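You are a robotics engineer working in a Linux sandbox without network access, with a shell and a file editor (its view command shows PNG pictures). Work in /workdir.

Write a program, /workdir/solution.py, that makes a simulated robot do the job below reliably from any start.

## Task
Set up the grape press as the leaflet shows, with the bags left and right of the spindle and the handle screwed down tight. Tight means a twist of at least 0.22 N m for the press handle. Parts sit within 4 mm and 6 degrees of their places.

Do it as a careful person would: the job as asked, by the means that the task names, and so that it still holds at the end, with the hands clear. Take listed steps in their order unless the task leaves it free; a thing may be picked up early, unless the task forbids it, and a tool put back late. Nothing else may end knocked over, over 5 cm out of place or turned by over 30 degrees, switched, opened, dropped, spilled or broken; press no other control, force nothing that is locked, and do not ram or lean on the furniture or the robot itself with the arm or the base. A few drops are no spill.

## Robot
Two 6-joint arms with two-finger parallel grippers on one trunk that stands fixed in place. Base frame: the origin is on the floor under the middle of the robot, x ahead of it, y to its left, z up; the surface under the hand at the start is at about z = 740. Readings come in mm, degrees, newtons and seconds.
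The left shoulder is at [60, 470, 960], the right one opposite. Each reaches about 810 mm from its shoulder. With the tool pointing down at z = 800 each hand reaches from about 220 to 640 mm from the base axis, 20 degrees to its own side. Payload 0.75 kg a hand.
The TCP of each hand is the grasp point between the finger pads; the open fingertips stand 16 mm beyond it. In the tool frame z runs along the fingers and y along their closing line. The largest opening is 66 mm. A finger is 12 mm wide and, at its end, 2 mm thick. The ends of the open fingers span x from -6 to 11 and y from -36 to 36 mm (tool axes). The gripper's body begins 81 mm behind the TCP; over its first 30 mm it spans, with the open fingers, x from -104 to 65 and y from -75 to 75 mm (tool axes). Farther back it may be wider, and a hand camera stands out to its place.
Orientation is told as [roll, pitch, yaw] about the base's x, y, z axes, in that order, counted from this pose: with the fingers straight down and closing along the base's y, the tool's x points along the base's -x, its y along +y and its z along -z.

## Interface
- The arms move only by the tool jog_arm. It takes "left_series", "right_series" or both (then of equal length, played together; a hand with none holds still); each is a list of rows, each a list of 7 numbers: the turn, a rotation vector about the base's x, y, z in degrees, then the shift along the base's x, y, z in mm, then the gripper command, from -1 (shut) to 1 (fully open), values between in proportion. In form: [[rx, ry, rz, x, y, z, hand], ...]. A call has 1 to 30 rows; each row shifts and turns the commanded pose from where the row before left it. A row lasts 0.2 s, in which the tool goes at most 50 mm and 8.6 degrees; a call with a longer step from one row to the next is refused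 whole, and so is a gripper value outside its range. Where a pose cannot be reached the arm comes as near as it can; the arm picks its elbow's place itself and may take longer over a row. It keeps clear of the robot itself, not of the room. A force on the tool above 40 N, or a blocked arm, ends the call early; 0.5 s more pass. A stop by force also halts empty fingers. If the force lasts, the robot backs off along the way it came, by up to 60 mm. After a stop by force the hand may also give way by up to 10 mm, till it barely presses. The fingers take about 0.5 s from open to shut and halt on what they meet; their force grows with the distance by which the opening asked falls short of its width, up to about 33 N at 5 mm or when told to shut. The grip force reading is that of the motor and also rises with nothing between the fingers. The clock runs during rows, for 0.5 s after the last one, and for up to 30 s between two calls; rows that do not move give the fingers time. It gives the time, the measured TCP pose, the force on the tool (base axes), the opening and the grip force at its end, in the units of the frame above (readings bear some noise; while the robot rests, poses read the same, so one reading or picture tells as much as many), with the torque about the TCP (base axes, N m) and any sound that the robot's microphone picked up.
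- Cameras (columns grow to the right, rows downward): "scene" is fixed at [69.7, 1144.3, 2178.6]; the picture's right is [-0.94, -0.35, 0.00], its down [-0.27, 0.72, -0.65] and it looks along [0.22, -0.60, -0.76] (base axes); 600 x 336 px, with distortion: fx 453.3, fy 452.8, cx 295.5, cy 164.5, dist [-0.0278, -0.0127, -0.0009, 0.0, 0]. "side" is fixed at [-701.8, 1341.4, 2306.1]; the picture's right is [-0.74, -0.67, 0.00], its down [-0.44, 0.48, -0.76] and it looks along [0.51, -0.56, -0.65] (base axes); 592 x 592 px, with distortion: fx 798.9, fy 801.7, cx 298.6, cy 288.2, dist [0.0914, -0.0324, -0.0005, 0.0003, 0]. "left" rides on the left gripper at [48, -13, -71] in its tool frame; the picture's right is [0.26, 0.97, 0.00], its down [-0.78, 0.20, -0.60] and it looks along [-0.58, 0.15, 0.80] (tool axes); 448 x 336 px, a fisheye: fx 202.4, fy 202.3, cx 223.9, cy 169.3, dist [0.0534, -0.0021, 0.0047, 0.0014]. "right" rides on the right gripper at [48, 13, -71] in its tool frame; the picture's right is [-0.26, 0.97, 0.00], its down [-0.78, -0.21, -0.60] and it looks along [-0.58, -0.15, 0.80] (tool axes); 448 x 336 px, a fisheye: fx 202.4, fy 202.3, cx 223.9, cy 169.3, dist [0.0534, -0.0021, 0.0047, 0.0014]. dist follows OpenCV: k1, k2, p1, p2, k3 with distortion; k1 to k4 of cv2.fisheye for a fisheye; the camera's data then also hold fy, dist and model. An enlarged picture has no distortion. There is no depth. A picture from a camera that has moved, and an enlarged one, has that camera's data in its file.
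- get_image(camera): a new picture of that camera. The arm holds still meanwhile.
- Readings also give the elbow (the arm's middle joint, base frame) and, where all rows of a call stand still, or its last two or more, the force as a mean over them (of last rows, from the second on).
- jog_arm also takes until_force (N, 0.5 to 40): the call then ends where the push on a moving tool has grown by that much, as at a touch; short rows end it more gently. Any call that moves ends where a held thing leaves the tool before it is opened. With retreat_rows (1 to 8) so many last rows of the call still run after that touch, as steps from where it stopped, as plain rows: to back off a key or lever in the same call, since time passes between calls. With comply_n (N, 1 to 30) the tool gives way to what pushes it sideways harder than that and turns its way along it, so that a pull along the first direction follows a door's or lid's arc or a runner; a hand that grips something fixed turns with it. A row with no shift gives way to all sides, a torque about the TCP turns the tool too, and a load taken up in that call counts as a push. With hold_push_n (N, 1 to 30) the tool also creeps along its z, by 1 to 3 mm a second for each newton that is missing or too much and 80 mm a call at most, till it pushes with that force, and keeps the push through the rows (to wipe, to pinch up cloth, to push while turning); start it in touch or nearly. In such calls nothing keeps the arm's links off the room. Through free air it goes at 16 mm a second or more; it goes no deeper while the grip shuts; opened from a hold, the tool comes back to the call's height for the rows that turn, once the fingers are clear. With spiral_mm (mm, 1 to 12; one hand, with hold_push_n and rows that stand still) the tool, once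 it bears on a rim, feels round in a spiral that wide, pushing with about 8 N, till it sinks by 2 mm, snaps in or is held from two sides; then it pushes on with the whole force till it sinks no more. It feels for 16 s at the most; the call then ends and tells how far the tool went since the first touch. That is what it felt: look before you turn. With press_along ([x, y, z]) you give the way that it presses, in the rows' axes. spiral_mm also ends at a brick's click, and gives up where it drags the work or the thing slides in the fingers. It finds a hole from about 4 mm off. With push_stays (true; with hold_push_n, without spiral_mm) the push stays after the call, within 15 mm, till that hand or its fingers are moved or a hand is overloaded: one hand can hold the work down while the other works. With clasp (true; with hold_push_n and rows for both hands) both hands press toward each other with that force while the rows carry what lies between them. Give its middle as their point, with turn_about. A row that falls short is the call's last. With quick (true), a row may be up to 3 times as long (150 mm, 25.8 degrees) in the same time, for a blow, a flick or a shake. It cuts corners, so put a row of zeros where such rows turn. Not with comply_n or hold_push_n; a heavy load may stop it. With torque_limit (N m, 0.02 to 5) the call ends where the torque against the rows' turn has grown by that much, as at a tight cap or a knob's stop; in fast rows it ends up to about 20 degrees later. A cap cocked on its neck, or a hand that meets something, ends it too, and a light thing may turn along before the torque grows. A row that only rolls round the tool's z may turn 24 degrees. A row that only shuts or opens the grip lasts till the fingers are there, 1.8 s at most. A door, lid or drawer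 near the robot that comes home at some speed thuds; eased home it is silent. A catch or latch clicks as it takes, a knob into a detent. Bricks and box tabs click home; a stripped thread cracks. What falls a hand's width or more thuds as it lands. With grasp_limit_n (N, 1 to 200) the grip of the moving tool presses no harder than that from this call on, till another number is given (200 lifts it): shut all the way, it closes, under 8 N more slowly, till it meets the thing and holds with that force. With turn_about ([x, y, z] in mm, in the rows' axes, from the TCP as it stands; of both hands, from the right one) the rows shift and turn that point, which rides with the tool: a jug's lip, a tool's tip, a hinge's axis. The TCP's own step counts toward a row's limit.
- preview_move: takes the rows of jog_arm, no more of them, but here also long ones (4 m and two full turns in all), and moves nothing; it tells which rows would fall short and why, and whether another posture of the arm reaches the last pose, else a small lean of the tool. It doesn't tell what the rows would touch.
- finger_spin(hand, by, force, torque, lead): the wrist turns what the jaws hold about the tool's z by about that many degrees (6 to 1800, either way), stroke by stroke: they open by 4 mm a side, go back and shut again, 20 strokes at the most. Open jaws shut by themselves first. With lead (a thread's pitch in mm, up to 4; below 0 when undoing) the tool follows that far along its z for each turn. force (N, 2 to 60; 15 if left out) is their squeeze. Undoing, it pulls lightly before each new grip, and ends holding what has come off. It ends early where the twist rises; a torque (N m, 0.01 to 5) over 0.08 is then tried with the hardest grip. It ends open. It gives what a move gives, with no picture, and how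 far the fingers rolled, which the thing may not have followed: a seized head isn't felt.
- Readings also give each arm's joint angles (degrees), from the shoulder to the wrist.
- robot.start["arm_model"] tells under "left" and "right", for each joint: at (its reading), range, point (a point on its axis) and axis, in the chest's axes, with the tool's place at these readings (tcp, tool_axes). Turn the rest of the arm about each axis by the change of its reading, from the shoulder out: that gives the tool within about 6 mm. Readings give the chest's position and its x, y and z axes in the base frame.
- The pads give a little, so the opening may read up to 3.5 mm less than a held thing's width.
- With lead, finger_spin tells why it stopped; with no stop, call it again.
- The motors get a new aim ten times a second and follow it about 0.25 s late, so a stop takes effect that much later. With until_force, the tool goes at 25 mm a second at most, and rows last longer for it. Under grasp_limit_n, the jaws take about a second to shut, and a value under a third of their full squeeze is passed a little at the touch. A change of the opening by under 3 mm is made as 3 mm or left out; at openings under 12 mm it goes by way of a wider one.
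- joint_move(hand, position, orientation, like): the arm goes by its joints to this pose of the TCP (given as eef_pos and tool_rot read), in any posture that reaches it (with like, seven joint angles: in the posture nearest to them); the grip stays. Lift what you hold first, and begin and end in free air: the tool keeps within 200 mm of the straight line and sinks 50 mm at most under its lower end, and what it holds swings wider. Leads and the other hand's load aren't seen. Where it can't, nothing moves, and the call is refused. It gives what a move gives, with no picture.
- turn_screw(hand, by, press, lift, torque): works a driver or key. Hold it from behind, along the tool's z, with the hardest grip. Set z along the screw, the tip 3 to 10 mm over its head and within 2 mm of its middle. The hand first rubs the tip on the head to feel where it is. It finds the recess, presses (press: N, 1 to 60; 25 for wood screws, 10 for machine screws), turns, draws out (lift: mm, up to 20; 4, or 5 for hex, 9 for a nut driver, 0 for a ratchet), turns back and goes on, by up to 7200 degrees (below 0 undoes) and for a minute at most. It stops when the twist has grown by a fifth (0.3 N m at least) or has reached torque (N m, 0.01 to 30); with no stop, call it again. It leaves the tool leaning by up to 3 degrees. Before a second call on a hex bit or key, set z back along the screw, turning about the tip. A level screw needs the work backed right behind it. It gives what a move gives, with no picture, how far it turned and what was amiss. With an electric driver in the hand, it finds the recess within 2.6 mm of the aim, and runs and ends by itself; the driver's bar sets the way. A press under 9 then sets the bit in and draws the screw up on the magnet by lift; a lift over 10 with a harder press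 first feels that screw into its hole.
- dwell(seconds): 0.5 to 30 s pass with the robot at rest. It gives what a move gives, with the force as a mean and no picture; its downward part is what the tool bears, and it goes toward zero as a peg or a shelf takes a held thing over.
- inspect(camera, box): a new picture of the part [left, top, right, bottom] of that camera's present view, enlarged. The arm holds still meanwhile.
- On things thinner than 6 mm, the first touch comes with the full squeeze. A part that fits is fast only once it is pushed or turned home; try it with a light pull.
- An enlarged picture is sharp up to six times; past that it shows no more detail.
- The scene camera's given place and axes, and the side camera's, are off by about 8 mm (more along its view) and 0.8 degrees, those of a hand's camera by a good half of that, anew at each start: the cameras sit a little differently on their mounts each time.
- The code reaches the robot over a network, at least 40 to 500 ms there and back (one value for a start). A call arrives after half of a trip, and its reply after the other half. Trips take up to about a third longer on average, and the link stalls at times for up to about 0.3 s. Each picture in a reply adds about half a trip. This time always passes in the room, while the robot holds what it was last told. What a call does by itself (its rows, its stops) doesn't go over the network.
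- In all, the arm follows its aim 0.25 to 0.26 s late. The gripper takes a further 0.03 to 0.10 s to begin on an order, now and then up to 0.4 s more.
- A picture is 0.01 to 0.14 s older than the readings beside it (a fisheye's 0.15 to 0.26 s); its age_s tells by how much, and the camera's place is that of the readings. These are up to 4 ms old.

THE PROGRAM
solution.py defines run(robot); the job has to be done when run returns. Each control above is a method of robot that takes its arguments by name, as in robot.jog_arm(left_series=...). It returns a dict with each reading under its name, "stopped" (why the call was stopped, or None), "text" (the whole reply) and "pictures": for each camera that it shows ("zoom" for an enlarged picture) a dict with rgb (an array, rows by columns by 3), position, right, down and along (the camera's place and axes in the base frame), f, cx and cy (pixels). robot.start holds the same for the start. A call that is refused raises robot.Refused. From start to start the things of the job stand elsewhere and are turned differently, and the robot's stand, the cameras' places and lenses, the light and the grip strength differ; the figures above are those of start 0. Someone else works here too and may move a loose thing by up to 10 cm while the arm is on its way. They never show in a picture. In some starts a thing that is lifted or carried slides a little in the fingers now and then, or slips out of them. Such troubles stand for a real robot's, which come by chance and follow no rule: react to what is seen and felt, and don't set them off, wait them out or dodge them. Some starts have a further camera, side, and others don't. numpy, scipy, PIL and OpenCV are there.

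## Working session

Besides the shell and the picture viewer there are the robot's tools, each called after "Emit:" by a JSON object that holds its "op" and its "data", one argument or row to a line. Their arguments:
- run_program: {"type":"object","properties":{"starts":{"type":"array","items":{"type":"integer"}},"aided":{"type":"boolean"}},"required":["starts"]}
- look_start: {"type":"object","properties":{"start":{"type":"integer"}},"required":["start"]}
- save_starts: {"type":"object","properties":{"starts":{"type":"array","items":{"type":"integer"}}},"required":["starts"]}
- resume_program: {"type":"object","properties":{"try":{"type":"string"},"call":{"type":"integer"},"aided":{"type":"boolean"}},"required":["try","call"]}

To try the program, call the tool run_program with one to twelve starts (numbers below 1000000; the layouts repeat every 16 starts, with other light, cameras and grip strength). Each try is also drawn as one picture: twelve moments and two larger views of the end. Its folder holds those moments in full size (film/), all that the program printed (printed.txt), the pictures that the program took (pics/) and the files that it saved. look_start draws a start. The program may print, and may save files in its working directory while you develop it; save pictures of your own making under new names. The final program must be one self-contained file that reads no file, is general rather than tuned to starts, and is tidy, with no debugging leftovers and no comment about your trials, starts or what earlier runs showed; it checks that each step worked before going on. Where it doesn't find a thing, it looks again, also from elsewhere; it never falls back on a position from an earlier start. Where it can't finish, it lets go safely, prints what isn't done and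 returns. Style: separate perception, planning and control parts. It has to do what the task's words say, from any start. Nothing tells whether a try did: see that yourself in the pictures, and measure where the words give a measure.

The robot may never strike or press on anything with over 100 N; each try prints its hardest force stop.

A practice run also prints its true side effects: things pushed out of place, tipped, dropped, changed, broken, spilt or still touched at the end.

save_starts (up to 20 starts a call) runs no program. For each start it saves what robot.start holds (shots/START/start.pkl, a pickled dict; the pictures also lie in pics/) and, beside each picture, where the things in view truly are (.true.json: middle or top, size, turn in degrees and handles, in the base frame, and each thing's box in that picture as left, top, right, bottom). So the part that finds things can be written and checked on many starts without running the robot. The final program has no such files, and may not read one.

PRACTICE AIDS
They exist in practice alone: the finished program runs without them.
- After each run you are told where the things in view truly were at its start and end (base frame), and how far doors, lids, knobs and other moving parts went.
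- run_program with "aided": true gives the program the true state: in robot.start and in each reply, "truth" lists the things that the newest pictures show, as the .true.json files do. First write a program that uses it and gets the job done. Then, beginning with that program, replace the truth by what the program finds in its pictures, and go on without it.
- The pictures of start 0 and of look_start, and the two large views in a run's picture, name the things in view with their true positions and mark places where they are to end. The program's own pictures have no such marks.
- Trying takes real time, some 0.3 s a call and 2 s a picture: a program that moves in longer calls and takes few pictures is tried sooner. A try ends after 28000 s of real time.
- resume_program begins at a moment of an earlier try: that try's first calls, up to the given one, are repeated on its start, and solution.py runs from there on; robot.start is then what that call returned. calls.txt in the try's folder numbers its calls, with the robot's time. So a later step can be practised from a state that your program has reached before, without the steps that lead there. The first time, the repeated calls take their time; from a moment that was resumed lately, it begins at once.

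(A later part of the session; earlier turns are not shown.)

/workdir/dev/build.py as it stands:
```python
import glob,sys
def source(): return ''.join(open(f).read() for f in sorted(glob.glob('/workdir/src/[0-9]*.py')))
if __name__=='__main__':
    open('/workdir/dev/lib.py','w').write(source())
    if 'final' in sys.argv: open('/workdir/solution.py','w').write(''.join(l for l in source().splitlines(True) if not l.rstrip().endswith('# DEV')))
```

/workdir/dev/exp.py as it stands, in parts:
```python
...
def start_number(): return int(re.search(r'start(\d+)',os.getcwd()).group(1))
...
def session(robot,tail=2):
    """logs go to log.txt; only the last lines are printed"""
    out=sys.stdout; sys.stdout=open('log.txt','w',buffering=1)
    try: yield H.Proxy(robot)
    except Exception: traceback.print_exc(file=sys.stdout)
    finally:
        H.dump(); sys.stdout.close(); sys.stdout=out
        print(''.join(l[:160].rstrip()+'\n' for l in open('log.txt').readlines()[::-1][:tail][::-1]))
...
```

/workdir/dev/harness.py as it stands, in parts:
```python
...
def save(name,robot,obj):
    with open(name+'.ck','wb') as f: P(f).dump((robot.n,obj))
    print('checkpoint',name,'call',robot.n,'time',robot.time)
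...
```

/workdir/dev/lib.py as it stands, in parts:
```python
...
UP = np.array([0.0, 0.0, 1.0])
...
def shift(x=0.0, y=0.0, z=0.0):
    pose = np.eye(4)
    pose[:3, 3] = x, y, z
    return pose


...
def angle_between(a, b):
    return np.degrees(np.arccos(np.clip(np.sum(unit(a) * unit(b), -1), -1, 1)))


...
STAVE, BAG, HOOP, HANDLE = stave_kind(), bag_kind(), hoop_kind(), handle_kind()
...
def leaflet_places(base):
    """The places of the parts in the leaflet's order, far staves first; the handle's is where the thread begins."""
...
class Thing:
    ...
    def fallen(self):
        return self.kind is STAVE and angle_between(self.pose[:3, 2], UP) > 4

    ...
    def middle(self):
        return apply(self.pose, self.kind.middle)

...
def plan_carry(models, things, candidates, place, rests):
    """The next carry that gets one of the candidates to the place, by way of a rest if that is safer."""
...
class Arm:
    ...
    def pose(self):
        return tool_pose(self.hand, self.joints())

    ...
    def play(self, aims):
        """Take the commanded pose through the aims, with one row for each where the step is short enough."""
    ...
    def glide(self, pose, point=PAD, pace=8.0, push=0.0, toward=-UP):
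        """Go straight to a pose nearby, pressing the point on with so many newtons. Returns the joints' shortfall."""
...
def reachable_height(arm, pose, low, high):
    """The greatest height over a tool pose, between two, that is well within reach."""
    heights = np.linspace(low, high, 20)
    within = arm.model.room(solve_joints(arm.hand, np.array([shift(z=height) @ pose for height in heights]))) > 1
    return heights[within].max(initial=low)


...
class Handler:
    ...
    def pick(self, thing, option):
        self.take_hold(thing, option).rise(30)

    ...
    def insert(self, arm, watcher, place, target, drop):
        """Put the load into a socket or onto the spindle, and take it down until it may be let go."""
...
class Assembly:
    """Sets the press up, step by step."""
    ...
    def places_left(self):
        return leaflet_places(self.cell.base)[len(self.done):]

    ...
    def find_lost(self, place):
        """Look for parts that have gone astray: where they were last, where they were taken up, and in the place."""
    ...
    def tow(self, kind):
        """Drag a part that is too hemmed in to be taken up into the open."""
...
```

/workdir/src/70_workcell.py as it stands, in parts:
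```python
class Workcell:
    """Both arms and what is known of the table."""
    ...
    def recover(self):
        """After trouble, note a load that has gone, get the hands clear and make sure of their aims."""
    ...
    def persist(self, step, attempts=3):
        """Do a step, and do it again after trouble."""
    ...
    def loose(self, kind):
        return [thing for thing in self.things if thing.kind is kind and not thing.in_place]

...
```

```bash
cd /workdir; python3 dev/build.py; sed -n '/def find_again/,$p' src/70_workcell.py; cat > solution.py <<'E'
import sys; sys.path.insert(0,'/workdir/dev')
from exp import *
def tell(robot,word): return [(t['centre'],t['yaw'],t['tilt']) for t in robot.truth or [] if word in t['name']]
def tow_test(robot,a):
    c=a.cell; h=c.loose(HANDLE)[0]; tows=HANDLE.tows; HANDLE.tows=[g for g in tows if g.width<12]
    try: a.tow(HANDLE)
    except GiveUp as e: print('NOTOW',e); return
    finally: HANDLE.tows=tows
    print('TOWED',c.loose(HANDLE)[0].pose[:2,3].round(1),tell(robot,'handle'))
def drop_test(robot,a,rng):
    c=a.cell; place=a.places_left()[0]
    for attempt in range(3):
        cand=[t for t in c.loose(STAVE) if not t.lost]
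        cr=plan_carry(c.models,c.things,[cand[rng.integers(len(cand))]],leaflet_places(c.base)[9],lambda:[]) or plan_carry(c.models,c.things,cand,place,lambda:[])
        a.handler.pick(cr.thing,cr.pick); arm=c.arms[cr.pick.hand]
        arm.glide(shift(z=reachable_height(arm,arm.pose(),10,rng.uniform(15,40)))@arm.pose(),pace=14)
        arm.grip=float(np.clip(2*(arm.opening+5)/66-1,-1,1)); arm.play([arm.aim,shift(z=6)@arm.aim,shift(z=12)@arm.aim])
        arm.held_width=200; c.recover(); lost=c.things[-1]; a.find_lost(place)
        t=min(tell(robot,'stave'),key=lambda t:np.linalg.norm(lost.middle()-t[0]))
        print('DROP found',lost.middle().round(),round(angle_between(lost.pose[:3,2],UP)),'true',t)
        if lost.fallen(): break
    else: return
    others=[t for t in c.loose(STAVE) if t is not lost]; real=lib.plan_carry
    def only(models,things,cands,place,rests):
        return real(models,things,[t for t in cands if t not in others],place,rests) or print('NOPLAN') or real(models,things,cands,place,rests)
    lib.plan_carry=only
    try: a.done.append(c.persist(a.try_to_install,attempts=4)); print('INSTALLED',a.done[-1].middle().round(),a.carries,a.failures)
    finally: lib.plan_carry=real; a.carries=a.failures=0
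def run(robot):
    rng=np.random.default_rng(start_number()); H.CAP[0]=1650
    with session(robot,tail=1) as robot:
        c=Workcell(robot); a=Assembly(c)
        for step in (c.wake,c.calibrate_arms,c.survey): c.persist(step)
        H.save('survey',robot,a); a.done=[None]*5
        for f in [lambda:tow_test(robot,a),lambda:drop_test(robot,a,rng),lambda:drop_test(robot,a,rng)]:
            try: f()
            except (Trouble,GiveUp) as e: print('FAILED',e); return
E
python3 -m py_compile solution.py && echo ok
```

```text
    def find_again(self, thing, guesses):
        """Look for a part at some poses, then round them from several sides, then all over the table.

        A stave may have come to rest anyhow, so it takes both hands' views. Returns the arm that has the part in view.
        """
        last, views = thing.middle(), []

        def search(middle, reach):
            fit = relocate(thing, guesses, views, [other for other in self.others(thing) if other.screens()],
                           middle[:2] - reach, middle[:2] + reach)
            if fit:
                log('again', thing.kind.name, fit, thing.pose)  # DEV
                thing.found_at(fit.pose)
            return bool(fit)

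        nearer, farther = sorted(self.arms.values(), key=lambda arm: np.linalg.norm(SHOULDER[arm.hand] - last))
        for arm, turn_away in ((nearer, 0), (nearer, 25), (farther, 0)):
            self.park(self.arms[OTHER[arm.hand]])
            views += filter(None, [self.overlook(arm, last, [280, 350], turn_away)])
            if views and (thing.kind is not STAVE or arm is farther) and search(last, 180):
                return arm
        self.park(farther)
        views += self.overlook_table()
        if not search(self.base[:3, 3], np.array([310, 650])):
            raise GiveUp(f"the {thing.kind.name} is not to be found on the table")
        return None
ok
```

Emit:
{"op": "run_program", "data": {
  "starts": [126,127,128,129,130,131,132,134,135,136,137,141],
  "aided": true
}}

```text
start 126: the program ran to its end; ended at 579 s after 377 calls; force stops 0; side effects: none; picture: runs/043_start126/film.png
truly, at the start (base frame, mm): oak stave middle [328.0, 401.0, 803.0], turned -86.0 degrees; oak stave middle [331.0, 357.0, 803.0], turned -86.0 degrees; oak stave middle [334.0, 313.0, 803.0], turned -86.0 degrees; oak stave middle [337.0, 270.0, 803.0], turned -86.0 degrees; oak stave middle [408.0, 407.0, 803.0], turned -86.0 degrees; oak stave middle [411.0, 363.0, 803.0], turned -86.0 degrees; oak stave middle [414.0, 319.0, 803.0], turned -86.0 degrees; oak stave middle [417.0, 275.0, 803.0], turned -86.0 degrees; iron hoop middle [562.0, -320.0, 751.0], turned -180.0 degrees; grape bag middle [391.0, -96.0, 775.0], turned 89.0 degrees; grape bag middle [607.0, -132.0, 775.0], turned 32.0 degrees; pressing board middle [358.0, -321.0, 755.0], turned 95.0 degrees; spacer block middle [554.0, 400.0, 752.0], turned 15.0 degrees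; spacer block middle [557.0, 238.0, 752.0], turned 168.0 degrees; thrust washer middle [652.0, 334.0, 744.0], turned 50.0 degrees; press handle middle [332.0, 57.0, 753.0], turned -88.0 degrees
truly, at the end (base frame, mm): oak stave middle [328.0, 401.0, 803.0], turned -86.0 degrees; oak stave middle [331.0, 357.0, 803.0], turned -86.0 degrees; oak stave middle [334.0, 313.0, 803.0], turned -86.0 degrees; oak stave middle [510.0, 117.0, 837.0], turned -90.0 degrees; oak stave middle [510.0, -17.0, 837.0], turned 90.0 degrees; oak stave middle [411.0, 363.0, 803.0], turned -86.0 degrees; oak stave middle [437.0, 300.0, 817.0], turned -86.0 degrees; oak stave middle [418.0, 269.0, 803.0], turned -86.0 degrees; iron hoop middle [562.0, -320.0, 751.0], turned -180.0 degrees; grape bag middle [391.0, -96.0, 775.0], turned 89.0 degrees; grape bag middle [607.0, -132.0, 775.0], turned 32.0 degrees; pressing board middle [358.0, -321.0, 755.0], turned 95.0 degrees; spacer block middle [554.0, 400.0, 752.0], turned 15.0 degrees; spacer block middle [557.0, 238.0, 752.0], turned 168.0 degrees; thrust washer middle [652.0, 334.0, 744.0], turned 50.0 degrees; press handle middle [293.0, 67.0, 753.0], turned -87.0 degrees
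wall 635 cpu 43 MB 313 {'jog_arm': (147, 329), 'joint_move': (6, 4), 'preview_move': (61, 43), 'dwell': (77, 82), 'get_image': (24, 40), 'inspect': (62, 81)}

start 127: the program ran to its end; ended at 721 s after 497 calls; force stops 0; side effects: none; picture: runs/043_start127/film.png
truly, at the start (base frame, mm): oak stave middle [488.0, 219.0, 803.0], turned -86.0 degrees; oak stave middle [491.0, 175.0, 803.0], turned -86.0 degrees; oak stave middle [494.0, 131.0, 803.0], turned -86.0 degrees; oak stave middle [497.0, 87.0, 803.0], turned -86.0 degrees; oak stave middle [568.0, 224.0, 803.0], turned -86.0 degrees; oak stave middle [571.0, 180.0, 803.0], turned -86.0 degrees; oak stave middle [574.0, 136.0, 803.0], turned -86.0 degrees; oak stave middle [577.0, 92.0, 803.0], turned -86.0 degrees; iron hoop middle [726.0, -470.0, 751.0], turned 20.0 degrees; grape bag middle [442.0, -331.0, 775.0], turned -130.0 degrees; grape bag middle [658.0, -293.0, 775.0], turned -139.0 degrees; pressing board middle [468.0, -482.0, 755.0], turned -132.0 degrees; spacer block middle [444.0, 318.0, 752.0], turned 116.0 degrees; spacer block middle [675.0, 371.0, 752.0], turned -12.0 degrees; thrust washer middle [744.0, 246.0, 744.0], turned 151.0 degrees; press handle middle [332.0, -139.0, 753.0], turned -123.0 degrees
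truly, at the end (base frame, mm): oak stave middle [488.0, 219.0, 803.0], turned -86.0 degrees; oak stave middle [491.0, 175.0, 803.0], turned -86.0 degrees; oak stave middle [559.0, -167.0, 837.0], turned 90.0 degrees; oak stave middle [494.0, 34.0, 788.0], turned -71.0 degrees; oak stave middle [568.0, 224.0, 803.0], turned -86.0 degrees; oak stave middle [571.0, 180.0, 803.0], turned -86.0 degrees; oak stave middle [574.0, 136.0, 803.0], turned -86.0 degrees; oak stave middle [578.0, 92.0, 803.0], turned -89.0 degrees; iron hoop middle [726.0, -470.0, 751.0], turned 20.0 degrees; grape bag middle [442.0, -331.0, 775.0], turned -130.0 degrees; grape bag middle [658.0, -293.0, 775.0], turned -139.0 degrees; pressing board middle [468.0, -482.0, 755.0], turned -132.0 degrees; spacer block middle [444.0, 318.0, 752.0], turned 116.0 degrees; spacer block middle [675.0, 371.0, 752.0], turned -12.0 degrees; thrust washer middle [744.0, 246.0, 744.0], turned 151.0 degrees; press handle middle [332.0, -139.0, 753.0], turned -123.0 degrees
wall 755 cpu 57 MB 317 {'jog_arm': (214, 431), 'joint_move': (12, 8), 'preview_move': (79, 47), 'dwell': (95, 88), 'get_image': (33, 45), 'inspect': (64, 74)}

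start 128: the program ran to its end; ended at 513 s after 388 calls; force stops 0; side effects: none; picture: runs/043_start128/film.png
truly, at the start (base frame, mm): oak stave middle [365.0, 394.0, 803.0], turned -98.0 degrees; oak stave middle [359.0, 350.0, 803.0], turned -98.0 degrees; oak stave middle [353.0, 307.0, 803.0], turned -98.0 degrees; oak stave middle [346.0, 263.0, 803.0], turned -98.0 degrees; oak stave middle [444.0, 383.0, 803.0], turned -98.0 degrees; oak stave middle [438.0, 339.0, 803.0], turned -98.0 degrees; oak stave middle [432.0, 295.0, 803.0], turned -98.0 degrees; oak stave middle [426.0, 252.0, 803.0], turned -98.0 degrees; iron hoop middle [693.0, -330.0, 751.0], turned 89.0 degrees; grape bag middle [441.0, -168.0, 775.0], turned -67.0 degrees; grape bag middle [603.0, -175.0, 775.0], turned 83.0 degrees; pressing board middle [421.0, -392.0, 755.0], turned -180.0 degrees; spacer block middle [649.0, 244.0, 752.0], turned 40.0 degrees; spacer block middle [545.0, 233.0, 752.0], turned -142.0 degrees; thrust washer middle [612.0, 401.0, 744.0], turned -2.0 degrees; press handle middle [329.0, -53.0, 753.0], turned -107.0 degrees
truly, at the end (base frame, mm): oak stave middle [365.0, 394.0, 803.0], turned -98.0 degrees; oak stave middle [510.0, -17.0, 837.0], turned -90.0 degrees; oak stave middle [353.0, 307.0, 803.0], turned -98.0 degrees; oak stave middle [346.0, 263.0, 803.0], turned -98.0 degrees; oak stave middle [444.0, 383.0, 803.0], turned -98.0 degrees; oak stave middle [510.0, 117.0, 837.0], turned 90.0 degrees; oak stave middle [432.0, 295.0, 803.0], turned -98.0 degrees; oak stave middle [426.0, 252.0, 803.0], turned -98.0 degrees; iron hoop middle [693.0, -330.0, 751.0], turned 89.0 degrees; grape bag middle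 [441.0, -168.0, 775.0], turned -67.0 degrees; grape bag middle [603.0, -175.0, 775.0], turned 83.0 degrees; pressing board middle [421.0, -392.0, 755.0], turned -180.0 degrees; spacer block middle [649.0, 244.0, 752.0], turned 40.0 degrees; spacer block middle [545.0, 233.0, 752.0], turned -142.0 degrees; thrust washer middle [612.0, 401.0, 744.0], turned -2.0 degrees; press handle middle [308.0, -19.0, 753.0], turned -107.0 degrees
wall 580 cpu 42 MB 216 {'jog_arm': (158, 302), 'joint_move': (6, 4), 'preview_move': (61, 39), 'dwell': (77, 75), 'get_image': (24, 36), 'inspect': (62, 75)}

start 129: the program ran to its end; ended at 557 s after 400 calls; force stops 0; side effects: none; picture: runs/043_start129/film.png
truly, at the start (base frame, mm): oak stave middle [392.0, 286.0, 803.0], turned -92.0 degrees; oak stave middle [390.0, 242.0, 803.0], turned -92.0 degrees; oak stave middle [389.0, 198.0, 803.0], turned -92.0 degrees; oak stave middle [387.0, 154.0, 803.0], turned -92.0 degrees; oak stave middle [471.0, 283.0, 803.0], turned -92.0 degrees; oak stave middle [470.0, 239.0, 803.0], turned -92.0 degrees; oak stave middle [469.0, 195.0, 803.0], turned -92.0 degrees; oak stave middle [467.0, 151.0, 803.0], turned -92.0 degrees; iron hoop middle [725.0, -402.0, 751.0], turned 172.0 degrees; grape bag middle [354.0, -190.0, 775.0], turned -178.0 degrees; grape bag middle [598.0, -249.0, 775.0], turned 102.0 degrees; pressing board middle [514.0, -387.0, 755.0], turned 119.0 degrees; spacer block middle [637.0, 177.0, 752.0], turned 138.0 degrees; spacer block middle [600.0, 324.0, 752.0], turned -142.0 degrees; thrust washer middle [403.0, 398.0, 744.0], turned 90.0 degrees; press handle middle [368.0, 7.0, 753.0], turned -105.0 degrees
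truly, at the end (base frame, mm): oak stave middle [391.0, 286.0, 803.0], turned -92.0 degrees; oak stave middle [390.0, 242.0, 803.0], turned -92.0 degrees; oak stave middle [437.0, 223.0, 771.0], turned 107.0 degrees; oak stave middle [560.0, -117.0, 837.0], turned -90.0 degrees; oak stave middle [471.0, 283.0, 803.0], turned -92.0 degrees; oak stave middle [559.0, 241.0, 775.0], turned -108.0 degrees; oak stave middle [468.0, 189.0, 803.0], turned -92.0 degrees; oak stave middle [560.0, 17.0, 837.0], turned -90.0 degrees; iron hoop middle [725.0, -402.0, 751.0], turned 172.0 degrees; grape bag middle [354.0, -190.0, 775.0], turned -178.0 degrees; grape bag middle [598.0, -249.0, 775.0], turned 102.0 degrees; pressing board middle [514.0, -387.0, 755.0], turned 119.0 degrees; spacer block middle [637.0, 177.0, 752.0], turned 138.0 degrees; spacer block middle [600.0, 324.0, 752.0], turned -142.0 degrees; thrust washer middle [403.0, 398.0, 744.0], turned 90.0 degrees; press handle middle [368.0, 7.0, 753.0], turned -105.0 degrees
wall 604 cpu 44 MB 296 {'jog_arm': (159, 318), 'joint_move': (8, 6), 'preview_move': (67, 40), 'dwell': (80, 80), 'get_image': (27, 39), 'inspect': (59, 73)}

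start 130: the program ran to its end; ended at 605 s after 456 calls; force stops 0; side effects: none; picture: runs/043_start130/film.png
truly, at the start (base frame, mm): oak stave middle [365.0, 275.0, 803.0], turned -98.0 degrees; oak stave middle [359.0, 232.0, 803.0], turned -98.0 degrees; oak stave middle [353.0, 188.0, 803.0], turned -98.0 degrees; oak stave middle [348.0, 144.0, 803.0], turned -98.0 degrees; oak stave middle [445.0, 264.0, 803.0], turned -98.0 degrees; oak stave middle [439.0, 221.0, 803.0], turned -98.0 degrees; oak stave middle [433.0, 177.0, 803.0], turned -98.0 degrees; oak stave middle [427.0, 134.0, 803.0], turned -98.0 degrees; iron hoop middle [657.0, -430.0, 751.0], turned 70.0 degrees; grape bag middle [418.0, -217.0, 775.0], turned 78.0 degrees; grape bag middle [612.0, -249.0, 775.0], turned -57.0 degrees; pressing board middle [424.0, -408.0, 755.0], turned 94.0 degrees; spacer block middle [574.0, 308.0, 752.0], turned -57.0 degrees; spacer block middle [614.0, 202.0, 752.0], turned -167.0 degrees; thrust washer middle [689.0, 348.0, 744.0], turned -7.0 degrees; press handle middle [318.0, -135.0, 753.0], turned -93.0 degrees
truly, at the end (base frame, mm): oak stave middle [364.0, 276.0, 803.0], turned -97.0 degrees; oak stave middle [510.0, -117.0, 837.0], turned -90.0 degrees; oak stave middle [353.0, 189.0, 803.0], turned -97.0 degrees; oak stave middle [347.0, 145.0, 803.0], turned -97.0 degrees; oak stave middle [510.0, 17.0, 837.0], turned 90.0 degrees; oak stave middle [438.0, 222.0, 803.0], turned -97.0 degrees; oak stave middle [432.0, 178.0, 803.0], turned -97.0 degrees; oak stave middle [427.0, 135.0, 803.0], turned -97.0 degrees; iron hoop middle [657.0, -430.0, 751.0], turned 70.0 degrees; grape bag middle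 [418.0, -217.0, 775.0], turned 78.0 degrees; grape bag middle [612.0, -249.0, 775.0], turned -57.0 degrees; pressing board middle [424.0, -408.0, 755.0], turned 94.0 degrees; spacer block middle [574.0, 308.0, 752.0], turned -57.0 degrees; spacer block middle [614.0, 202.0, 752.0], turned -167.0 degrees; thrust washer middle [689.0, 348.0, 744.0], turned -7.0 degrees; press handle middle [318.0, -135.0, 753.0], turned -93.0 degrees
wall 696 cpu 48 MB 214 {'jog_arm': (188, 379), 'joint_move': (8, 5), 'preview_move': (70, 40), 'dwell': (89, 88), 'get_image': (27, 39), 'inspect': (74, 91)}

start 131: the program ran to its end; ended at 625 s after 443 calls; force stops 0; side effects: none; picture: runs/043_start131/film.png
truly, at the start (base frame, mm): oak stave middle [449.0, 324.0, 803.0], turned -110.0 degrees; oak stave middle [434.0, 283.0, 803.0], turned -110.0 degrees; oak stave middle [419.0, 242.0, 803.0], turned -110.0 degrees; oak stave middle [404.0, 200.0, 803.0], turned -110.0 degrees; oak stave middle [524.0, 297.0, 803.0], turned -110.0 degrees; oak stave middle [509.0, 256.0, 803.0], turned -110.0 degrees; oak stave middle [495.0, 215.0, 803.0], turned -110.0 degrees; oak stave middle [480.0, 173.0, 803.0], turned -110.0 degrees; iron hoop middle [613.0, -365.0, 751.0], turned 67.0 degrees; grape bag middle [407.0, -260.0, 775.0], turned 139.0 degrees; grape bag middle [617.0, -200.0, 775.0], turned -102.0 degrees; pressing board middle [419.0, -460.0, 755.0], turned 103.0 degrees; spacer block middle [636.0, 239.0, 752.0], turned -120.0 degrees; spacer block middle [426.0, 465.0, 752.0], turned -48.0 degrees; thrust washer middle [645.0, 379.0, 744.0], turned 27.0 degrees; press handle middle [375.0, -54.0, 753.0], turned 84.0 degrees
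truly, at the end (base frame, mm): oak stave middle [449.0, 325.0, 803.0], turned -110.0 degrees; oak stave middle [434.0, 283.0, 803.0], turned -110.0 degrees; oak stave middle [560.0, 67.0, 837.0], turned 90.0 degrees; oak stave middle [404.0, 200.0, 803.0], turned -110.0 degrees; oak stave middle [560.0, -67.0, 837.0], turned -90.0 degrees; oak stave middle [509.0, 256.0, 803.0], turned -110.0 degrees; oak stave middle [494.0, 215.0, 803.0], turned -110.0 degrees; oak stave middle [479.0, 173.0, 803.0], turned -110.0 degrees; iron hoop middle [613.0, -365.0, 751.0], turned 67.0 degrees; grape bag middle [407.0, -260.0, 775.0], turned 139.0 degrees; grape bag middle [617.0, -200.0, 775.0], turned -102.0 degrees; pressing board middle [419.0, -460.0, 755.0], turned 103.0 degrees; spacer block middle [641.0, 236.0, 752.0], turned -126.0 degrees; spacer block middle [426.0, 465.0, 752.0], turned -48.0 degrees; thrust washer middle [645.0, 379.0, 744.0], turned 27.0 degrees; press handle middle [375.0, -54.0, 753.0], turned 84.0 degrees
wall 724 cpu 48 MB 213 {'jog_arm': (176, 393), 'joint_move': (8, 6), 'preview_move': (69, 49), 'dwell': (89, 93), 'get_image': (27, 38), 'inspect': (74, 89)}

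start 132: the program ran to its end; ended at 524 s after 360 calls; force stops 0; side effects: none; picture: runs/043_start132/film.png
truly, at the start (base frame, mm): oak stave middle [431.0, 292.0, 803.0], turned -105.0 degrees; oak stave middle [419.0, 249.0, 803.0], turned -105.0 degrees; oak stave middle [408.0, 207.0, 803.0], turned -105.0 degrees; oak stave middle [396.0, 164.0, 803.0], turned -105.0 degrees; oak stave middle [508.0, 271.0, 803.0], turned -105.0 degrees; oak stave middle [496.0, 229.0, 803.0], turned -105.0 degrees; oak stave middle [485.0, 186.0, 803.0], turned -105.0 degrees; oak stave middle [474.0, 144.0, 803.0], turned -105.0 degrees; iron hoop middle [596.0, -409.0, 751.0], turned 67.0 degrees; grape bag middle [417.0, -245.0, 775.0], turned -115.0 degrees; grape bag middle [578.0, -196.0, 775.0], turned -91.0 degrees; pressing board middle [393.0, -379.0, 755.0], turned 92.0 degrees; spacer block middle [610.0, 167.0, 752.0], turned 66.0 degrees; spacer block middle [384.0, 383.0, 752.0], turned -34.0 degrees; thrust washer middle [661.0, 400.0, 744.0], turned 94.0 degrees; press handle middle [364.0, 4.0, 753.0], turned -79.0 degrees
truly, at the end (base frame, mm): oak stave middle [430.0, 292.0, 803.0], turned -105.0 degrees; oak stave middle [419.0, 249.0, 803.0], turned -105.0 degrees; oak stave middle [560.0, 17.0, 837.0], turned -90.0 degrees; oak stave middle [560.0, -117.0, 837.0], turned -90.0 degrees; oak stave middle [590.0, 289.0, 745.0], turned 137.0 degrees; oak stave middle [496.0, 229.0, 803.0], turned -105.0 degrees; oak stave middle [485.0, 186.0, 803.0], turned -105.0 degrees; oak stave middle [577.0, 133.0, 745.0], turned 103.0 degrees; iron hoop middle [596.0, -409.0, 751.0], turned 67.0 degrees; grape bag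 middle [417.0, -245.0, 775.0], turned -115.0 degrees; grape bag middle [578.0, -196.0, 775.0], turned -91.0 degrees; pressing board middle [393.0, -379.0, 755.0], turned 92.0 degrees; spacer block middle [610.0, 168.0, 752.0], turned 66.0 degrees; spacer block middle [384.0, 383.0, 752.0], turned -34.0 degrees; thrust washer middle [661.0, 400.0, 744.0], turned 94.0 degrees; press handle middle [364.0, 4.0, 753.0], turned -79.0 degrees
wall 596 cpu 41 MB 296 {'jog_arm': (139, 306), 'joint_move': (6, 5), 'preview_move': (59, 44), 'dwell': (74, 80), 'get_image': (24, 37), 'inspect': (58, 74)}

start 134: the program ran to its end; ended at 720 s after 510 calls; force stops 0; side effects: none; picture: runs/043_start134/film.png
truly, at the start (base frame, mm): oak stave middle [399.0, 322.0, 803.0], turned -74.0 degrees; oak stave middle [411.0, 280.0, 803.0], turned -74.0 degrees; oak stave middle [423.0, 238.0, 803.0], turned -74.0 degrees; oak stave middle [436.0, 195.0, 803.0], turned -74.0 degrees; oak stave middle [476.0, 344.0, 803.0], turned -74.0 degrees; oak stave middle [488.0, 302.0, 803.0], turned -74.0 degrees; oak stave middle [500.0, 260.0, 803.0], turned -74.0 degrees; oak stave middle [512.0, 217.0, 803.0], turned -74.0 degrees; iron hoop middle [696.0, -322.0, 751.0], turned -169.0 degrees; grape bag middle [526.0, -248.0, 775.0], turned -157.0 degrees; grape bag middle [637.0, -156.0, 775.0], turned 91.0 degrees; pressing board middle [482.0, -430.0, 755.0], turned -108.0 degrees; spacer block middle [541.0, 442.0, 752.0], turned -177.0 degrees; spacer block middle [759.0, 335.0, 752.0], turned -153.0 degrees; thrust washer middle [657.0, 191.0, 744.0], turned -31.0 degrees; press handle middle [382.0, -64.0, 753.0], turned -100.0 degrees
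truly, at the end (base frame, mm): oak stave middle [560.0, 67.0, 837.0], turned -91.0 degrees; oak stave middle [413.0, 274.0, 803.0], turned -74.0 degrees; oak stave middle [423.0, 238.0, 803.0], turned -74.0 degrees; oak stave middle [436.0, 195.0, 803.0], turned -74.0 degrees; oak stave middle [560.0, -67.0, 837.0], turned -90.0 degrees; oak stave middle [488.0, 302.0, 803.0], turned -74.0 degrees; oak stave middle [500.0, 260.0, 803.0], turned -73.0 degrees; oak stave middle [512.0, 217.0, 803.0], turned -74.0 degrees; iron hoop middle [696.0, -322.0, 751.0], turned -169.0 degrees; grape bag middle [526.0, -248.0, 775.0], turned -157.0 degrees; grape bag middle [637.0, -156.0, 775.0], turned 91.0 degrees; pressing board middle [482.0, -430.0, 755.0], turned -108.0 degrees; spacer block middle [541.0, 442.0, 752.0], turned -177.0 degrees; spacer block middle [759.0, 335.0, 752.0], turned -153.0 degrees; thrust washer middle [657.0, 191.0, 744.0], turned -31.0 degrees; press handle middle [343.0, -52.0, 753.0], turned -100.0 degrees
wall 809 cpu 54 MB 215 {'jog_arm': (214, 449), 'joint_move': (10, 7), 'preview_move': (77, 53), 'dwell': (99, 104), 'get_image': (30, 40), 'inspect': (80, 97)}

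start 135: the program ran to its end; ended at 531 s after 364 calls; force stops 0; side effects: none; picture: runs/043_start135/film.png
truly, at the start (base frame, mm): oak stave middle [421.0, 269.0, 803.0], turned -88.0 degrees; oak stave middle [423.0, 225.0, 803.0], turned -88.0 degrees; oak stave middle [424.0, 181.0, 803.0], turned -88.0 degrees; oak stave middle [425.0, 137.0, 803.0], turned -88.0 degrees; oak stave middle [501.0, 272.0, 803.0], turned -88.0 degrees; oak stave middle [503.0, 228.0, 803.0], turned -88.0 degrees; oak stave middle [504.0, 184.0, 803.0], turned -88.0 degrees; oak stave middle [505.0, 140.0, 803.0], turned -88.0 degrees; iron hoop middle [682.0, -533.0, 751.0], turned 8.0 degrees; grape bag middle [494.0, -293.0, 775.0], turned -168.0 degrees; grape bag middle [654.0, -280.0, 775.0], turned -63.0 degrees; pressing board middle [464.0, -514.0, 755.0], turned -111.0 degrees; spacer block middle [599.0, 67.0, 752.0], turned 81.0 degrees; spacer block middle [625.0, 176.0, 752.0], turned 4.0 degrees; thrust washer middle [371.0, 65.0, 744.0], turned 22.0 degrees; press handle middle [384.0, -218.0, 753.0], turned -79.0 degrees
truly, at the end (base frame, mm): oak stave middle [421.0, 275.0, 803.0], turned -88.0 degrees; oak stave middle [560.0, -33.0, 837.0], turned 90.0 degrees; oak stave middle [458.0, 178.0, 798.0], turned -92.0 degrees; oak stave middle [560.0, -167.0, 837.0], turned -90.0 degrees; oak stave middle [501.0, 272.0, 803.0], turned -88.0 degrees; oak stave middle [503.0, 228.0, 803.0], turned -88.0 degrees; oak stave middle [509.0, 191.0, 805.0], turned -88.0 degrees; oak stave middle [505.0, 140.0, 803.0], turned -88.0 degrees; iron hoop middle [682.0, -533.0, 751.0], turned 8.0 degrees; grape bag middle [494.0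, -293.0, 775.0], turned -168.0 degrees; grape bag middle [654.0, -280.0, 775.0], turned -63.0 degrees; pressing board middle [464.0, -514.0, 755.0], turned -111.0 degrees; spacer block middle [599.0, 67.0, 752.0], turned 81.0 degrees; spacer block middle [625.0, 176.0, 752.0], turned 4.0 degrees; thrust washer middle [371.0, 65.0, 744.0], turned 22.0 degrees; press handle middle [384.0, -218.0, 753.0], turned -79.0 degrees
wall 629 cpu 41 MB 311 {'jog_arm': (142, 343), 'joint_move': (6, 4), 'preview_move': (60, 41), 'dwell': (74, 84), 'get_image': (24, 33), 'inspect': (58, 78)}

start 136: the program ran to its end; ended at 660 s after 454 calls; force stops 0; side effects: none; picture: runs/043_start136/film.png
truly, at the start (base frame, mm): oak stave middle [477.0, 205.0, 803.0], turned -91.0 degrees; oak stave middle [476.0, 161.0, 803.0], turned -91.0 degrees; oak stave middle [476.0, 117.0, 803.0], turned -91.0 degrees; oak stave middle [475.0, 73.0, 803.0], turned -91.0 degrees; oak stave middle [557.0, 204.0, 803.0], turned -91.0 degrees; oak stave middle [556.0, 160.0, 803.0], turned -91.0 degrees; oak stave middle [556.0, 116.0, 803.0], turned -91.0 degrees; oak stave middle [555.0, 72.0, 803.0], turned -91.0 degrees; iron hoop middle [630.0, -452.0, 751.0], turned -138.0 degrees; grape bag middle [349.0, -374.0, 775.0], turned 174.0 degrees; grape bag middle [508.0, -252.0, 775.0], turned -86.0 degrees; pressing board middle [398.0, -540.0, 755.0], turned -15.0 degrees; spacer block middle [690.0, 223.0, 752.0], turned -59.0 degrees; spacer block middle [592.0, 390.0, 752.0], turned -40.0 degrees; thrust washer middle [543.0, 310.0, 744.0], turned -38.0 degrees; press handle middle [320.0, -57.0, 753.0], turned -79.0 degrees
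truly, at the end (base frame, mm): oak stave middle [477.0, 204.0, 803.0], turned -91.0 degrees; oak stave middle [476.0, 161.0, 803.0], turned -91.0 degrees; oak stave middle [476.0, 117.0, 803.0], turned -90.0 degrees; oak stave middle [475.0, 73.0, 803.0], turned -91.0 degrees; oak stave middle [557.0, 204.0, 803.0], turned -91.0 degrees; oak stave middle [510.0, -167.0, 837.0], turned -90.0 degrees; oak stave middle [556.0, 116.0, 803.0], turned -91.0 degrees; oak stave middle [555.0, 72.0, 803.0], turned -91.0 degrees; iron hoop middle [630.0, -452.0, 751.0], turned -138.0 degrees; grape bag middle [349.0, -374.0, 775.0], turned 174.0 degrees; grape bag middle [508.0, -252.0, 775.0], turned -86.0 degrees; pressing board middle [398.0, -540.0, 755.0], turned -15.0 degrees; spacer block middle [690.0, 223.0, 752.0], turned -59.0 degrees; spacer block middle [592.0, 390.0, 752.0], turned -40.0 degrees; thrust washer middle [543.0, 310.0, 744.0], turned -38.0 degrees; press handle middle [320.0, -57.0, 753.0], turned -79.0 degrees
wall 704 cpu 49 MB 214 {'jog_arm': (188, 374), 'joint_move': (10, 7), 'preview_move': (72, 48), 'dwell': (90, 95), 'get_image': (32, 45), 'inspect': (62, 76)}

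start 137: the program ran to its end; ended at 830 s after 553 calls; force stops 0; side effects: none; picture: runs/043_start137/film.png
truly, at the start (base frame, mm): oak stave middle [338.0, 201.0, 803.0], turned -91.0 degrees; oak stave middle [337.0, 157.0, 803.0], turned -91.0 degrees; oak stave middle [335.0, 113.0, 803.0], turned -91.0 degrees; oak stave middle [334.0, 69.0, 803.0], turned -91.0 degrees; oak stave middle [418.0, 199.0, 803.0], turned -91.0 degrees; oak stave middle [417.0, 155.0, 803.0], turned -91.0 degrees; oak stave middle [415.0, 111.0, 803.0], turned -91.0 degrees; oak stave middle [414.0, 67.0, 803.0], turned -91.0 degrees; iron hoop middle [612.0, -571.0, 751.0], turned -156.0 degrees; grape bag middle [433.0, -377.0, 775.0], turned 127.0 degrees; grape bag middle [545.0, -377.0, 775.0], turned -16.0 degrees; pressing board middle [406.0, -519.0, 755.0], turned -78.0 degrees; spacer block middle [625.0, 249.0, 752.0], turned 61.0 degrees; spacer block middle [400.0, 281.0, 752.0], turned -90.0 degrees; thrust washer middle [559.0, 107.0, 744.0], turned -54.0 degrees; press handle middle [311.0, -102.0, 753.0], turned 99.0 degrees
truly, at the end (base frame, mm): oak stave middle [336.0, 202.0, 803.0], turned -92.0 degrees; oak stave middle [335.0, 158.0, 803.0], turned -92.0 degrees; oak stave middle [510.0, -217.0, 837.0], turned 90.0 degrees; oak stave middle [510.0, -83.0, 837.0], turned -90.0 degrees; oak stave middle [416.0, 199.0, 803.0], turned -92.0 degrees; oak stave middle [413.0, 155.0, 803.0], turned -92.0 degrees; oak stave middle [412.0, 105.0, 803.0], turned -92.0 degrees; oak stave middle [412.0, 67.0, 803.0], turned -92.0 degrees; iron hoop middle [612.0, -571.0, 751.0], turned -156.0 degrees; grape bag middle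 [433.0, -377.0, 775.0], turned 127.0 degrees; grape bag middle [545.0, -377.0, 775.0], turned -16.0 degrees; pressing board middle [406.0, -519.0, 755.0], turned -78.0 degrees; spacer block middle [625.0, 249.0, 752.0], turned 61.0 degrees; spacer block middle [400.0, 281.0, 752.0], turned -90.0 degrees; thrust washer middle [559.0, 107.0, 744.0], turned -54.0 degrees; press handle middle [311.0, -102.0, 753.0], turned 99.0 degrees
wall 872 cpu 59 MB 214 {'jog_arm': (237, 483), 'joint_move': (10, 7), 'preview_move': (82, 54), 'dwell': (104, 106), 'get_image': (30, 47), 'inspect': (90, 110)

start 141: the program ran to its end; ended at 556 s after 394 calls; force stops 0; side effects: none; picture: runs/043_start141/film.png
truly, at the start (base frame, mm): oak stave middle [334.0, 239.0, 803.0], turned -63.0 degrees; oak stave middle [354.0, 200.0, 803.0], turned -63.0 degrees; oak stave middle [374.0, 161.0, 803.0], turned -63.0 degrees; oak stave middle [394.0, 122.0, 803.0], turned -63.0 degrees; oak stave middle [405.0, 276.0, 803.0], turned -63.0 degrees; oak stave middle [425.0, 237.0, 803.0], turned -63.0 degrees; oak stave middle [445.0, 197.0, 803.0], turned -63.0 degrees; oak stave middle [465.0, 158.0, 803.0], turned -63.0 degrees; iron hoop middle [666.0, -388.0, 751.0], turned 176.0 degrees; grape bag middle [406.0, -223.0, 775.0], turned -67.0 degrees; grape bag middle [642.0, -215.0, 775.0], turned -91.0 degrees; pressing board middle [421.0, -421.0, 755.0], turned -20.0 degrees; spacer block middle [590.0, 139.0, 752.0], turned -171.0 degrees; spacer block middle [598.0, 310.0, 752.0], turned -102.0 degrees; thrust washer middle [326.0, 357.0, 744.0], turned -92.0 degrees; press handle middle [318.0, -77.0, 753.0], turned 103.0 degrees
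truly, at the end (base frame, mm): oak stave middle [334.0, 238.0, 803.0], turned -63.0 degrees; oak stave middle [354.0, 200.0, 803.0], turned -63.0 degrees; oak stave middle [166.0, 88.0, 51.0], turned -126.0 degrees; oak stave middle [510.0, -117.0, 837.0], turned -90.0 degrees; oak stave middle [510.0, 17.0, 837.0], turned 90.0 degrees; oak stave middle [425.0, 237.0, 803.0], turned -63.0 degrees; oak stave middle [445.0, 198.0, 803.0], turned -63.0 degrees; oak stave middle [465.0, 158.0, 803.0], turned -63.0 degrees; iron hoop middle [666.0, -388.0, 751.0], turned 176.0 degrees; grape bag middle [406.0, -223.0, 775.0], turned -67.0 degrees; grape bag middle [642.0, -215.0, 775.0], turned -91.0 degrees; pressing board middle [421.0, -421.0, 755.0], turned -20.0 degrees; spacer block middle [590.0, 139.0, 752.0], turned -171.0 degrees; spacer block middle [598.0, 310.0, 752.0], turned -102.0 degrees; thrust washer middle [326.0, 357.0, 744.0], turned -92.0 degrees; press handle middle [318.0, -77.0, 753.0], turned 103.0 degrees
wall 691 cpu 46 MB 296 {'jog_arm': (153, 371), 'joint_move': (8, 6), 'preview_move': (65, 48), 'dwell': (81, 95), 'get_image': (27, 37), 'inspect': (60, 81)}
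```

```bash
cd /workdir; for d in runs/043_*; do echo "== ${d: -3}"; grep "DROP\|TOW\|NOPLAN\|INSTALLED\|FAILED\|Trouble\|Error\|stave call\|STOPPED\|tow call" $d/log.txt | cut -c1-150; done
```

```text
== 126
tow call 183 left w 9 cost 0.3 [-39.  10.]
TOWED [294.   68.6] [([293.0, 67.0, 753.0], -87.0, 0)]
DROP found [438. 302. 816.] 31 true ([437.0, 300.0, 817.0], -86.0, 31)
NOPLAN
stave call 244 left tilt 45 w 10 drop 0 cost 1.3 True
INSTALLED [511. -15. 837.] 1 0
DROP found [345. 217. 761.] 73 true ([345.0, 215.0, 763.0], 94.0, 109)
stave call 328 left tilt 85 w 42 drop 0 cost 13.8 True
INSTALLED [512. 118. 837.] 1 0
== 127
NOTOW no hand can bring the handle to its place
DROP found [567. 185. 801.] 2 true ([571.0, 180.0, 803.0], -86.0, 0)
DROP found [572.  94. 803.] 1 true ([577.0, 91.0, 803.0], -86.0, 0)
DROP found [572.  96. 802.] 0 true ([577.0, 93.0, 803.0], -86.0, 0)
DROP found [573.  95. 804.] 1 true ([578.0, 92.0, 803.0], -89.0, 0)
DROP found [489.  36. 785.] 72 true ([494.0, 34.0, 788.0], -71.0, 73)
NOPLAN
stave call 389 left tilt 60 w 10 drop 0 cost 1.6 False
stave call 443 right tilt 15 w 10 drop 0 cost 0.4 True
INSTALLED [ 555. -165.  837.] 2 0
== 128
tow call 183 right w 9 cost 0.3 [-20.  35.]
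TOWED [307.  -22.2] [([308.0, -19.0, 753.0], -107.0, 0)]
DROP found [382. 341. 806.] 40 true ([380.0, 347.0, 804.0], -100.0, 40)
stave call 244 left tilt 50 w 10 drop 0 cost 7.3 True
INSTALLED [509. -23. 837.] 1 0
DROP found [509. 321. 781.] 71 true ([507.0, 327.0, 778.0], -104.0, 109)
stave call 337 left tilt 85 w 10 drop 0 cost 12.8 True
INSTALLED [511. 111. 837.] 1 0
== 129
NOTOW no hand can bring the handle to its place
DROP found [525. 233. 773.] 94 true ([534.0, 232.0, 779.0], -93.0, 110)
stave call 220 left tilt 85 w 10 drop 0 cost 17.3 False
Trouble: the left hand is held up by something.
NOPLAN
stave call 259 right tilt 50 w 42 drop 0 cost 1.7 True
INSTALLED [ 559. -116.  837.] 2 1
DROP found [434. 223. 771.] 92 true ([437.0, 223.0, 771.0], 100.0, 90)
NOPLAN
stave call 353 left tilt 50 w 10 drop 0 cost 1.1 True
INSTALLED [558.  16. 837.] 1 0
== 130
NOTOW no hand can bring the handle to its place
DROP found [347. 238. 808.] 14 true ([348.0, 234.0, 808.0], -98.0, 14)
stave call 219 left tilt 35 w 10 drop 0 cost 2.8 False
stave call 267 right tilt 15 w 10 drop 0 cost 0.3 True
INSTALLED [ 513. -113.  837.] 2 0
DROP found [355. 195. 801.] 3 true ([354.0, 189.0, 803.0], -98.0, 0)
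DROP found [433. 268. 807.] 12 true ([434.0, 265.0, 807.0], -98.0, 13)
stave call 407 left tilt 35 w 10 drop 0 cost 2.6 True
INSTALLED [511.  21. 837.] 1 0
== 131
NOTOW no hand can bring the handle to its place
DROP found [414. 245. 804.] 1 true ([419.0, 242.0, 803.0], -110.0, 0)
DROP found [570. 280. 784.] 65 true ([574.0, 278.0, 783.0], -111.0, 115)
stave call 259 left tilt 50 w 10 drop 0 cost 12.0 False
stave call 306 right tilt 40 w 10 drop 0 cost 0.8 True
INSTALLED [557. -65. 837.] 2 0
DROP found [406. 248. 806.] 12 true ([410.0, 245.0, 807.0], -110.0, 12)
stave call 396 left tilt 35 w 10 drop 0 cost 2.6 True
INSTALLED [556.  70. 837.] 1 0
== 132
NOTOW no hand can bring the handle to its place
DROP found [594. 289. 746.] 90 true ([590.0, 289.0, 745.0], 137.0, 90)
NOPLAN
stave call 220 right tilt 45 w 42 drop 0 cost 1.9 True
INSTALLED [ 563. -117.  837.] 1 0
DROP found [582. 133. 745.] 90 true ([577.0, 133.0, 745.0], 103.0, 90)
NOPLAN
stave call 311 left tilt 45 w 10 drop 0 cost 1.7 True
INSTALLED [564.  16. 837.] 1 0
== 134
tow call 182 right w 9 cost 0.3 [-39.  10.]
TOWED [343.5 -49.4] [([343.0, -52.0, 753.0], -100.0, 0)]
DROP found [474. 346. 803.] 2 true ([476.0, 344.0, 803.0], -74.0, 0)
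DROP found [463. 344. 808.] 14 true ([465.0, 342.0, 808.0], -74.0, 13)
stave call 282 left tilt 35 w 10 drop 0 cost 2.9 False
stave call 328 right tilt 40 w 10 drop 0 cost 0.9 True
INSTALLED [561. -63. 837.] 2 0
DROP found [499. 265. 803.] 1 true ([500.0, 260.0, 803.0], -73.0, 0)
DROP found [403. 303. 805.] 33 true ([403.0, 304.0, 816.0], -74.0, 33)
stave call 461 left tilt 40 w 42 drop 0 cost 6.6 True
INSTALLED [560.  71. 837.] 1 0
== 135
NOTOW no hand can bring the handle to its place
DROP found [458. 185. 794.] 48 true ([458.0, 179.0, 798.0], -92.0, 58)
NOPLAN
stave call 224 right tilt 60 w 42 drop 0 cost 2.3 True
INSTALLED [ 567. -162.  837.] 1 0
DROP found [427. 250. 806.] 24 true ([422.0, 245.0, 812.0], -88.0, 23)
stave call 311 left tilt 70 w 42 drop 0 cost 6.8 True
INSTALLED [567. -28. 837.] 1 0
== 136
NOTOW no hand can bring the handle to its place
DROP found [482. 213. 798.] 0 true ([477.0, 204.0, 803.0], -91.0, 0)
DROP found [480.  75. 798.] 0 true ([475.0, 73.0, 803.0], -91.0, 0)
DROP found [480. 115. 798.] 0 true ([476.0, 117.0, 803.0], -90.0, 0)
DROP found [562. 169. 802.] 7 true ([556.0, 166.0, 803.0], -91.0, 8)
stave call 350 left tilt 35 w 42 drop 0 cost 2.4 False
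stave call 399 right tilt 15 w 10 drop 0 cost 0.3 True
INSTALLED [ 517. -165.  837.] 2 0
== 137
NOTOW no hand can bring the handle to its place
DROP found [351. 110. 797.] 50 true ([364.0, 115.0, 797.0], -88.0, 52)
stave call 227 left tilt 60 w 10 drop 0 cost 10.0 False
Trouble: the left hand is held up by something.
stave call 264 left tilt 75 w 10 drop 0 cost 20.5 False
stave call 312 right tilt 0 w 10 drop 0 cost 0.0 True
INSTALLED [ 507. -220.  837.] 3 1
DROP found [334. 197. 808.] 1 true ([336.0, 202.0, 803.0], -92.0, 0)
DROP found [375.  18. 768.] 71 true ([377.0, 21.0, 765.0], 88.0, 108)
stave call 446 right tilt 85 w 42 drop 0 cost 18.7 False
stave call 501 right tilt 15 w 10 drop 0 cost 0.4 True
INSTALLED [508. -86. 837.] 2 0
== 141
NOTOW no hand can bring the handle to its place
DROP found [476. -18. 794.] 46 true ([394.0, 122.0, 803.0], -63.0, 0)
NOPLAN
stave call 219 right tilt 45 w 10 drop 0 cost 0.9 True
INSTALLED [ 506. -117.  837.] 1 0
DROP found [330. 241. 805.] 3 true ([334.0, 238.0, 803.0], -63.0, 0)
DROP found [387. 267. 810.] 17 true ([392.0, 268.0, 810.0], -63.0, 18)
stave call 345 left tilt 40 w 10 drop 0 cost 3.5 True
INSTALLED [506.  17. 837.] 1 0
```

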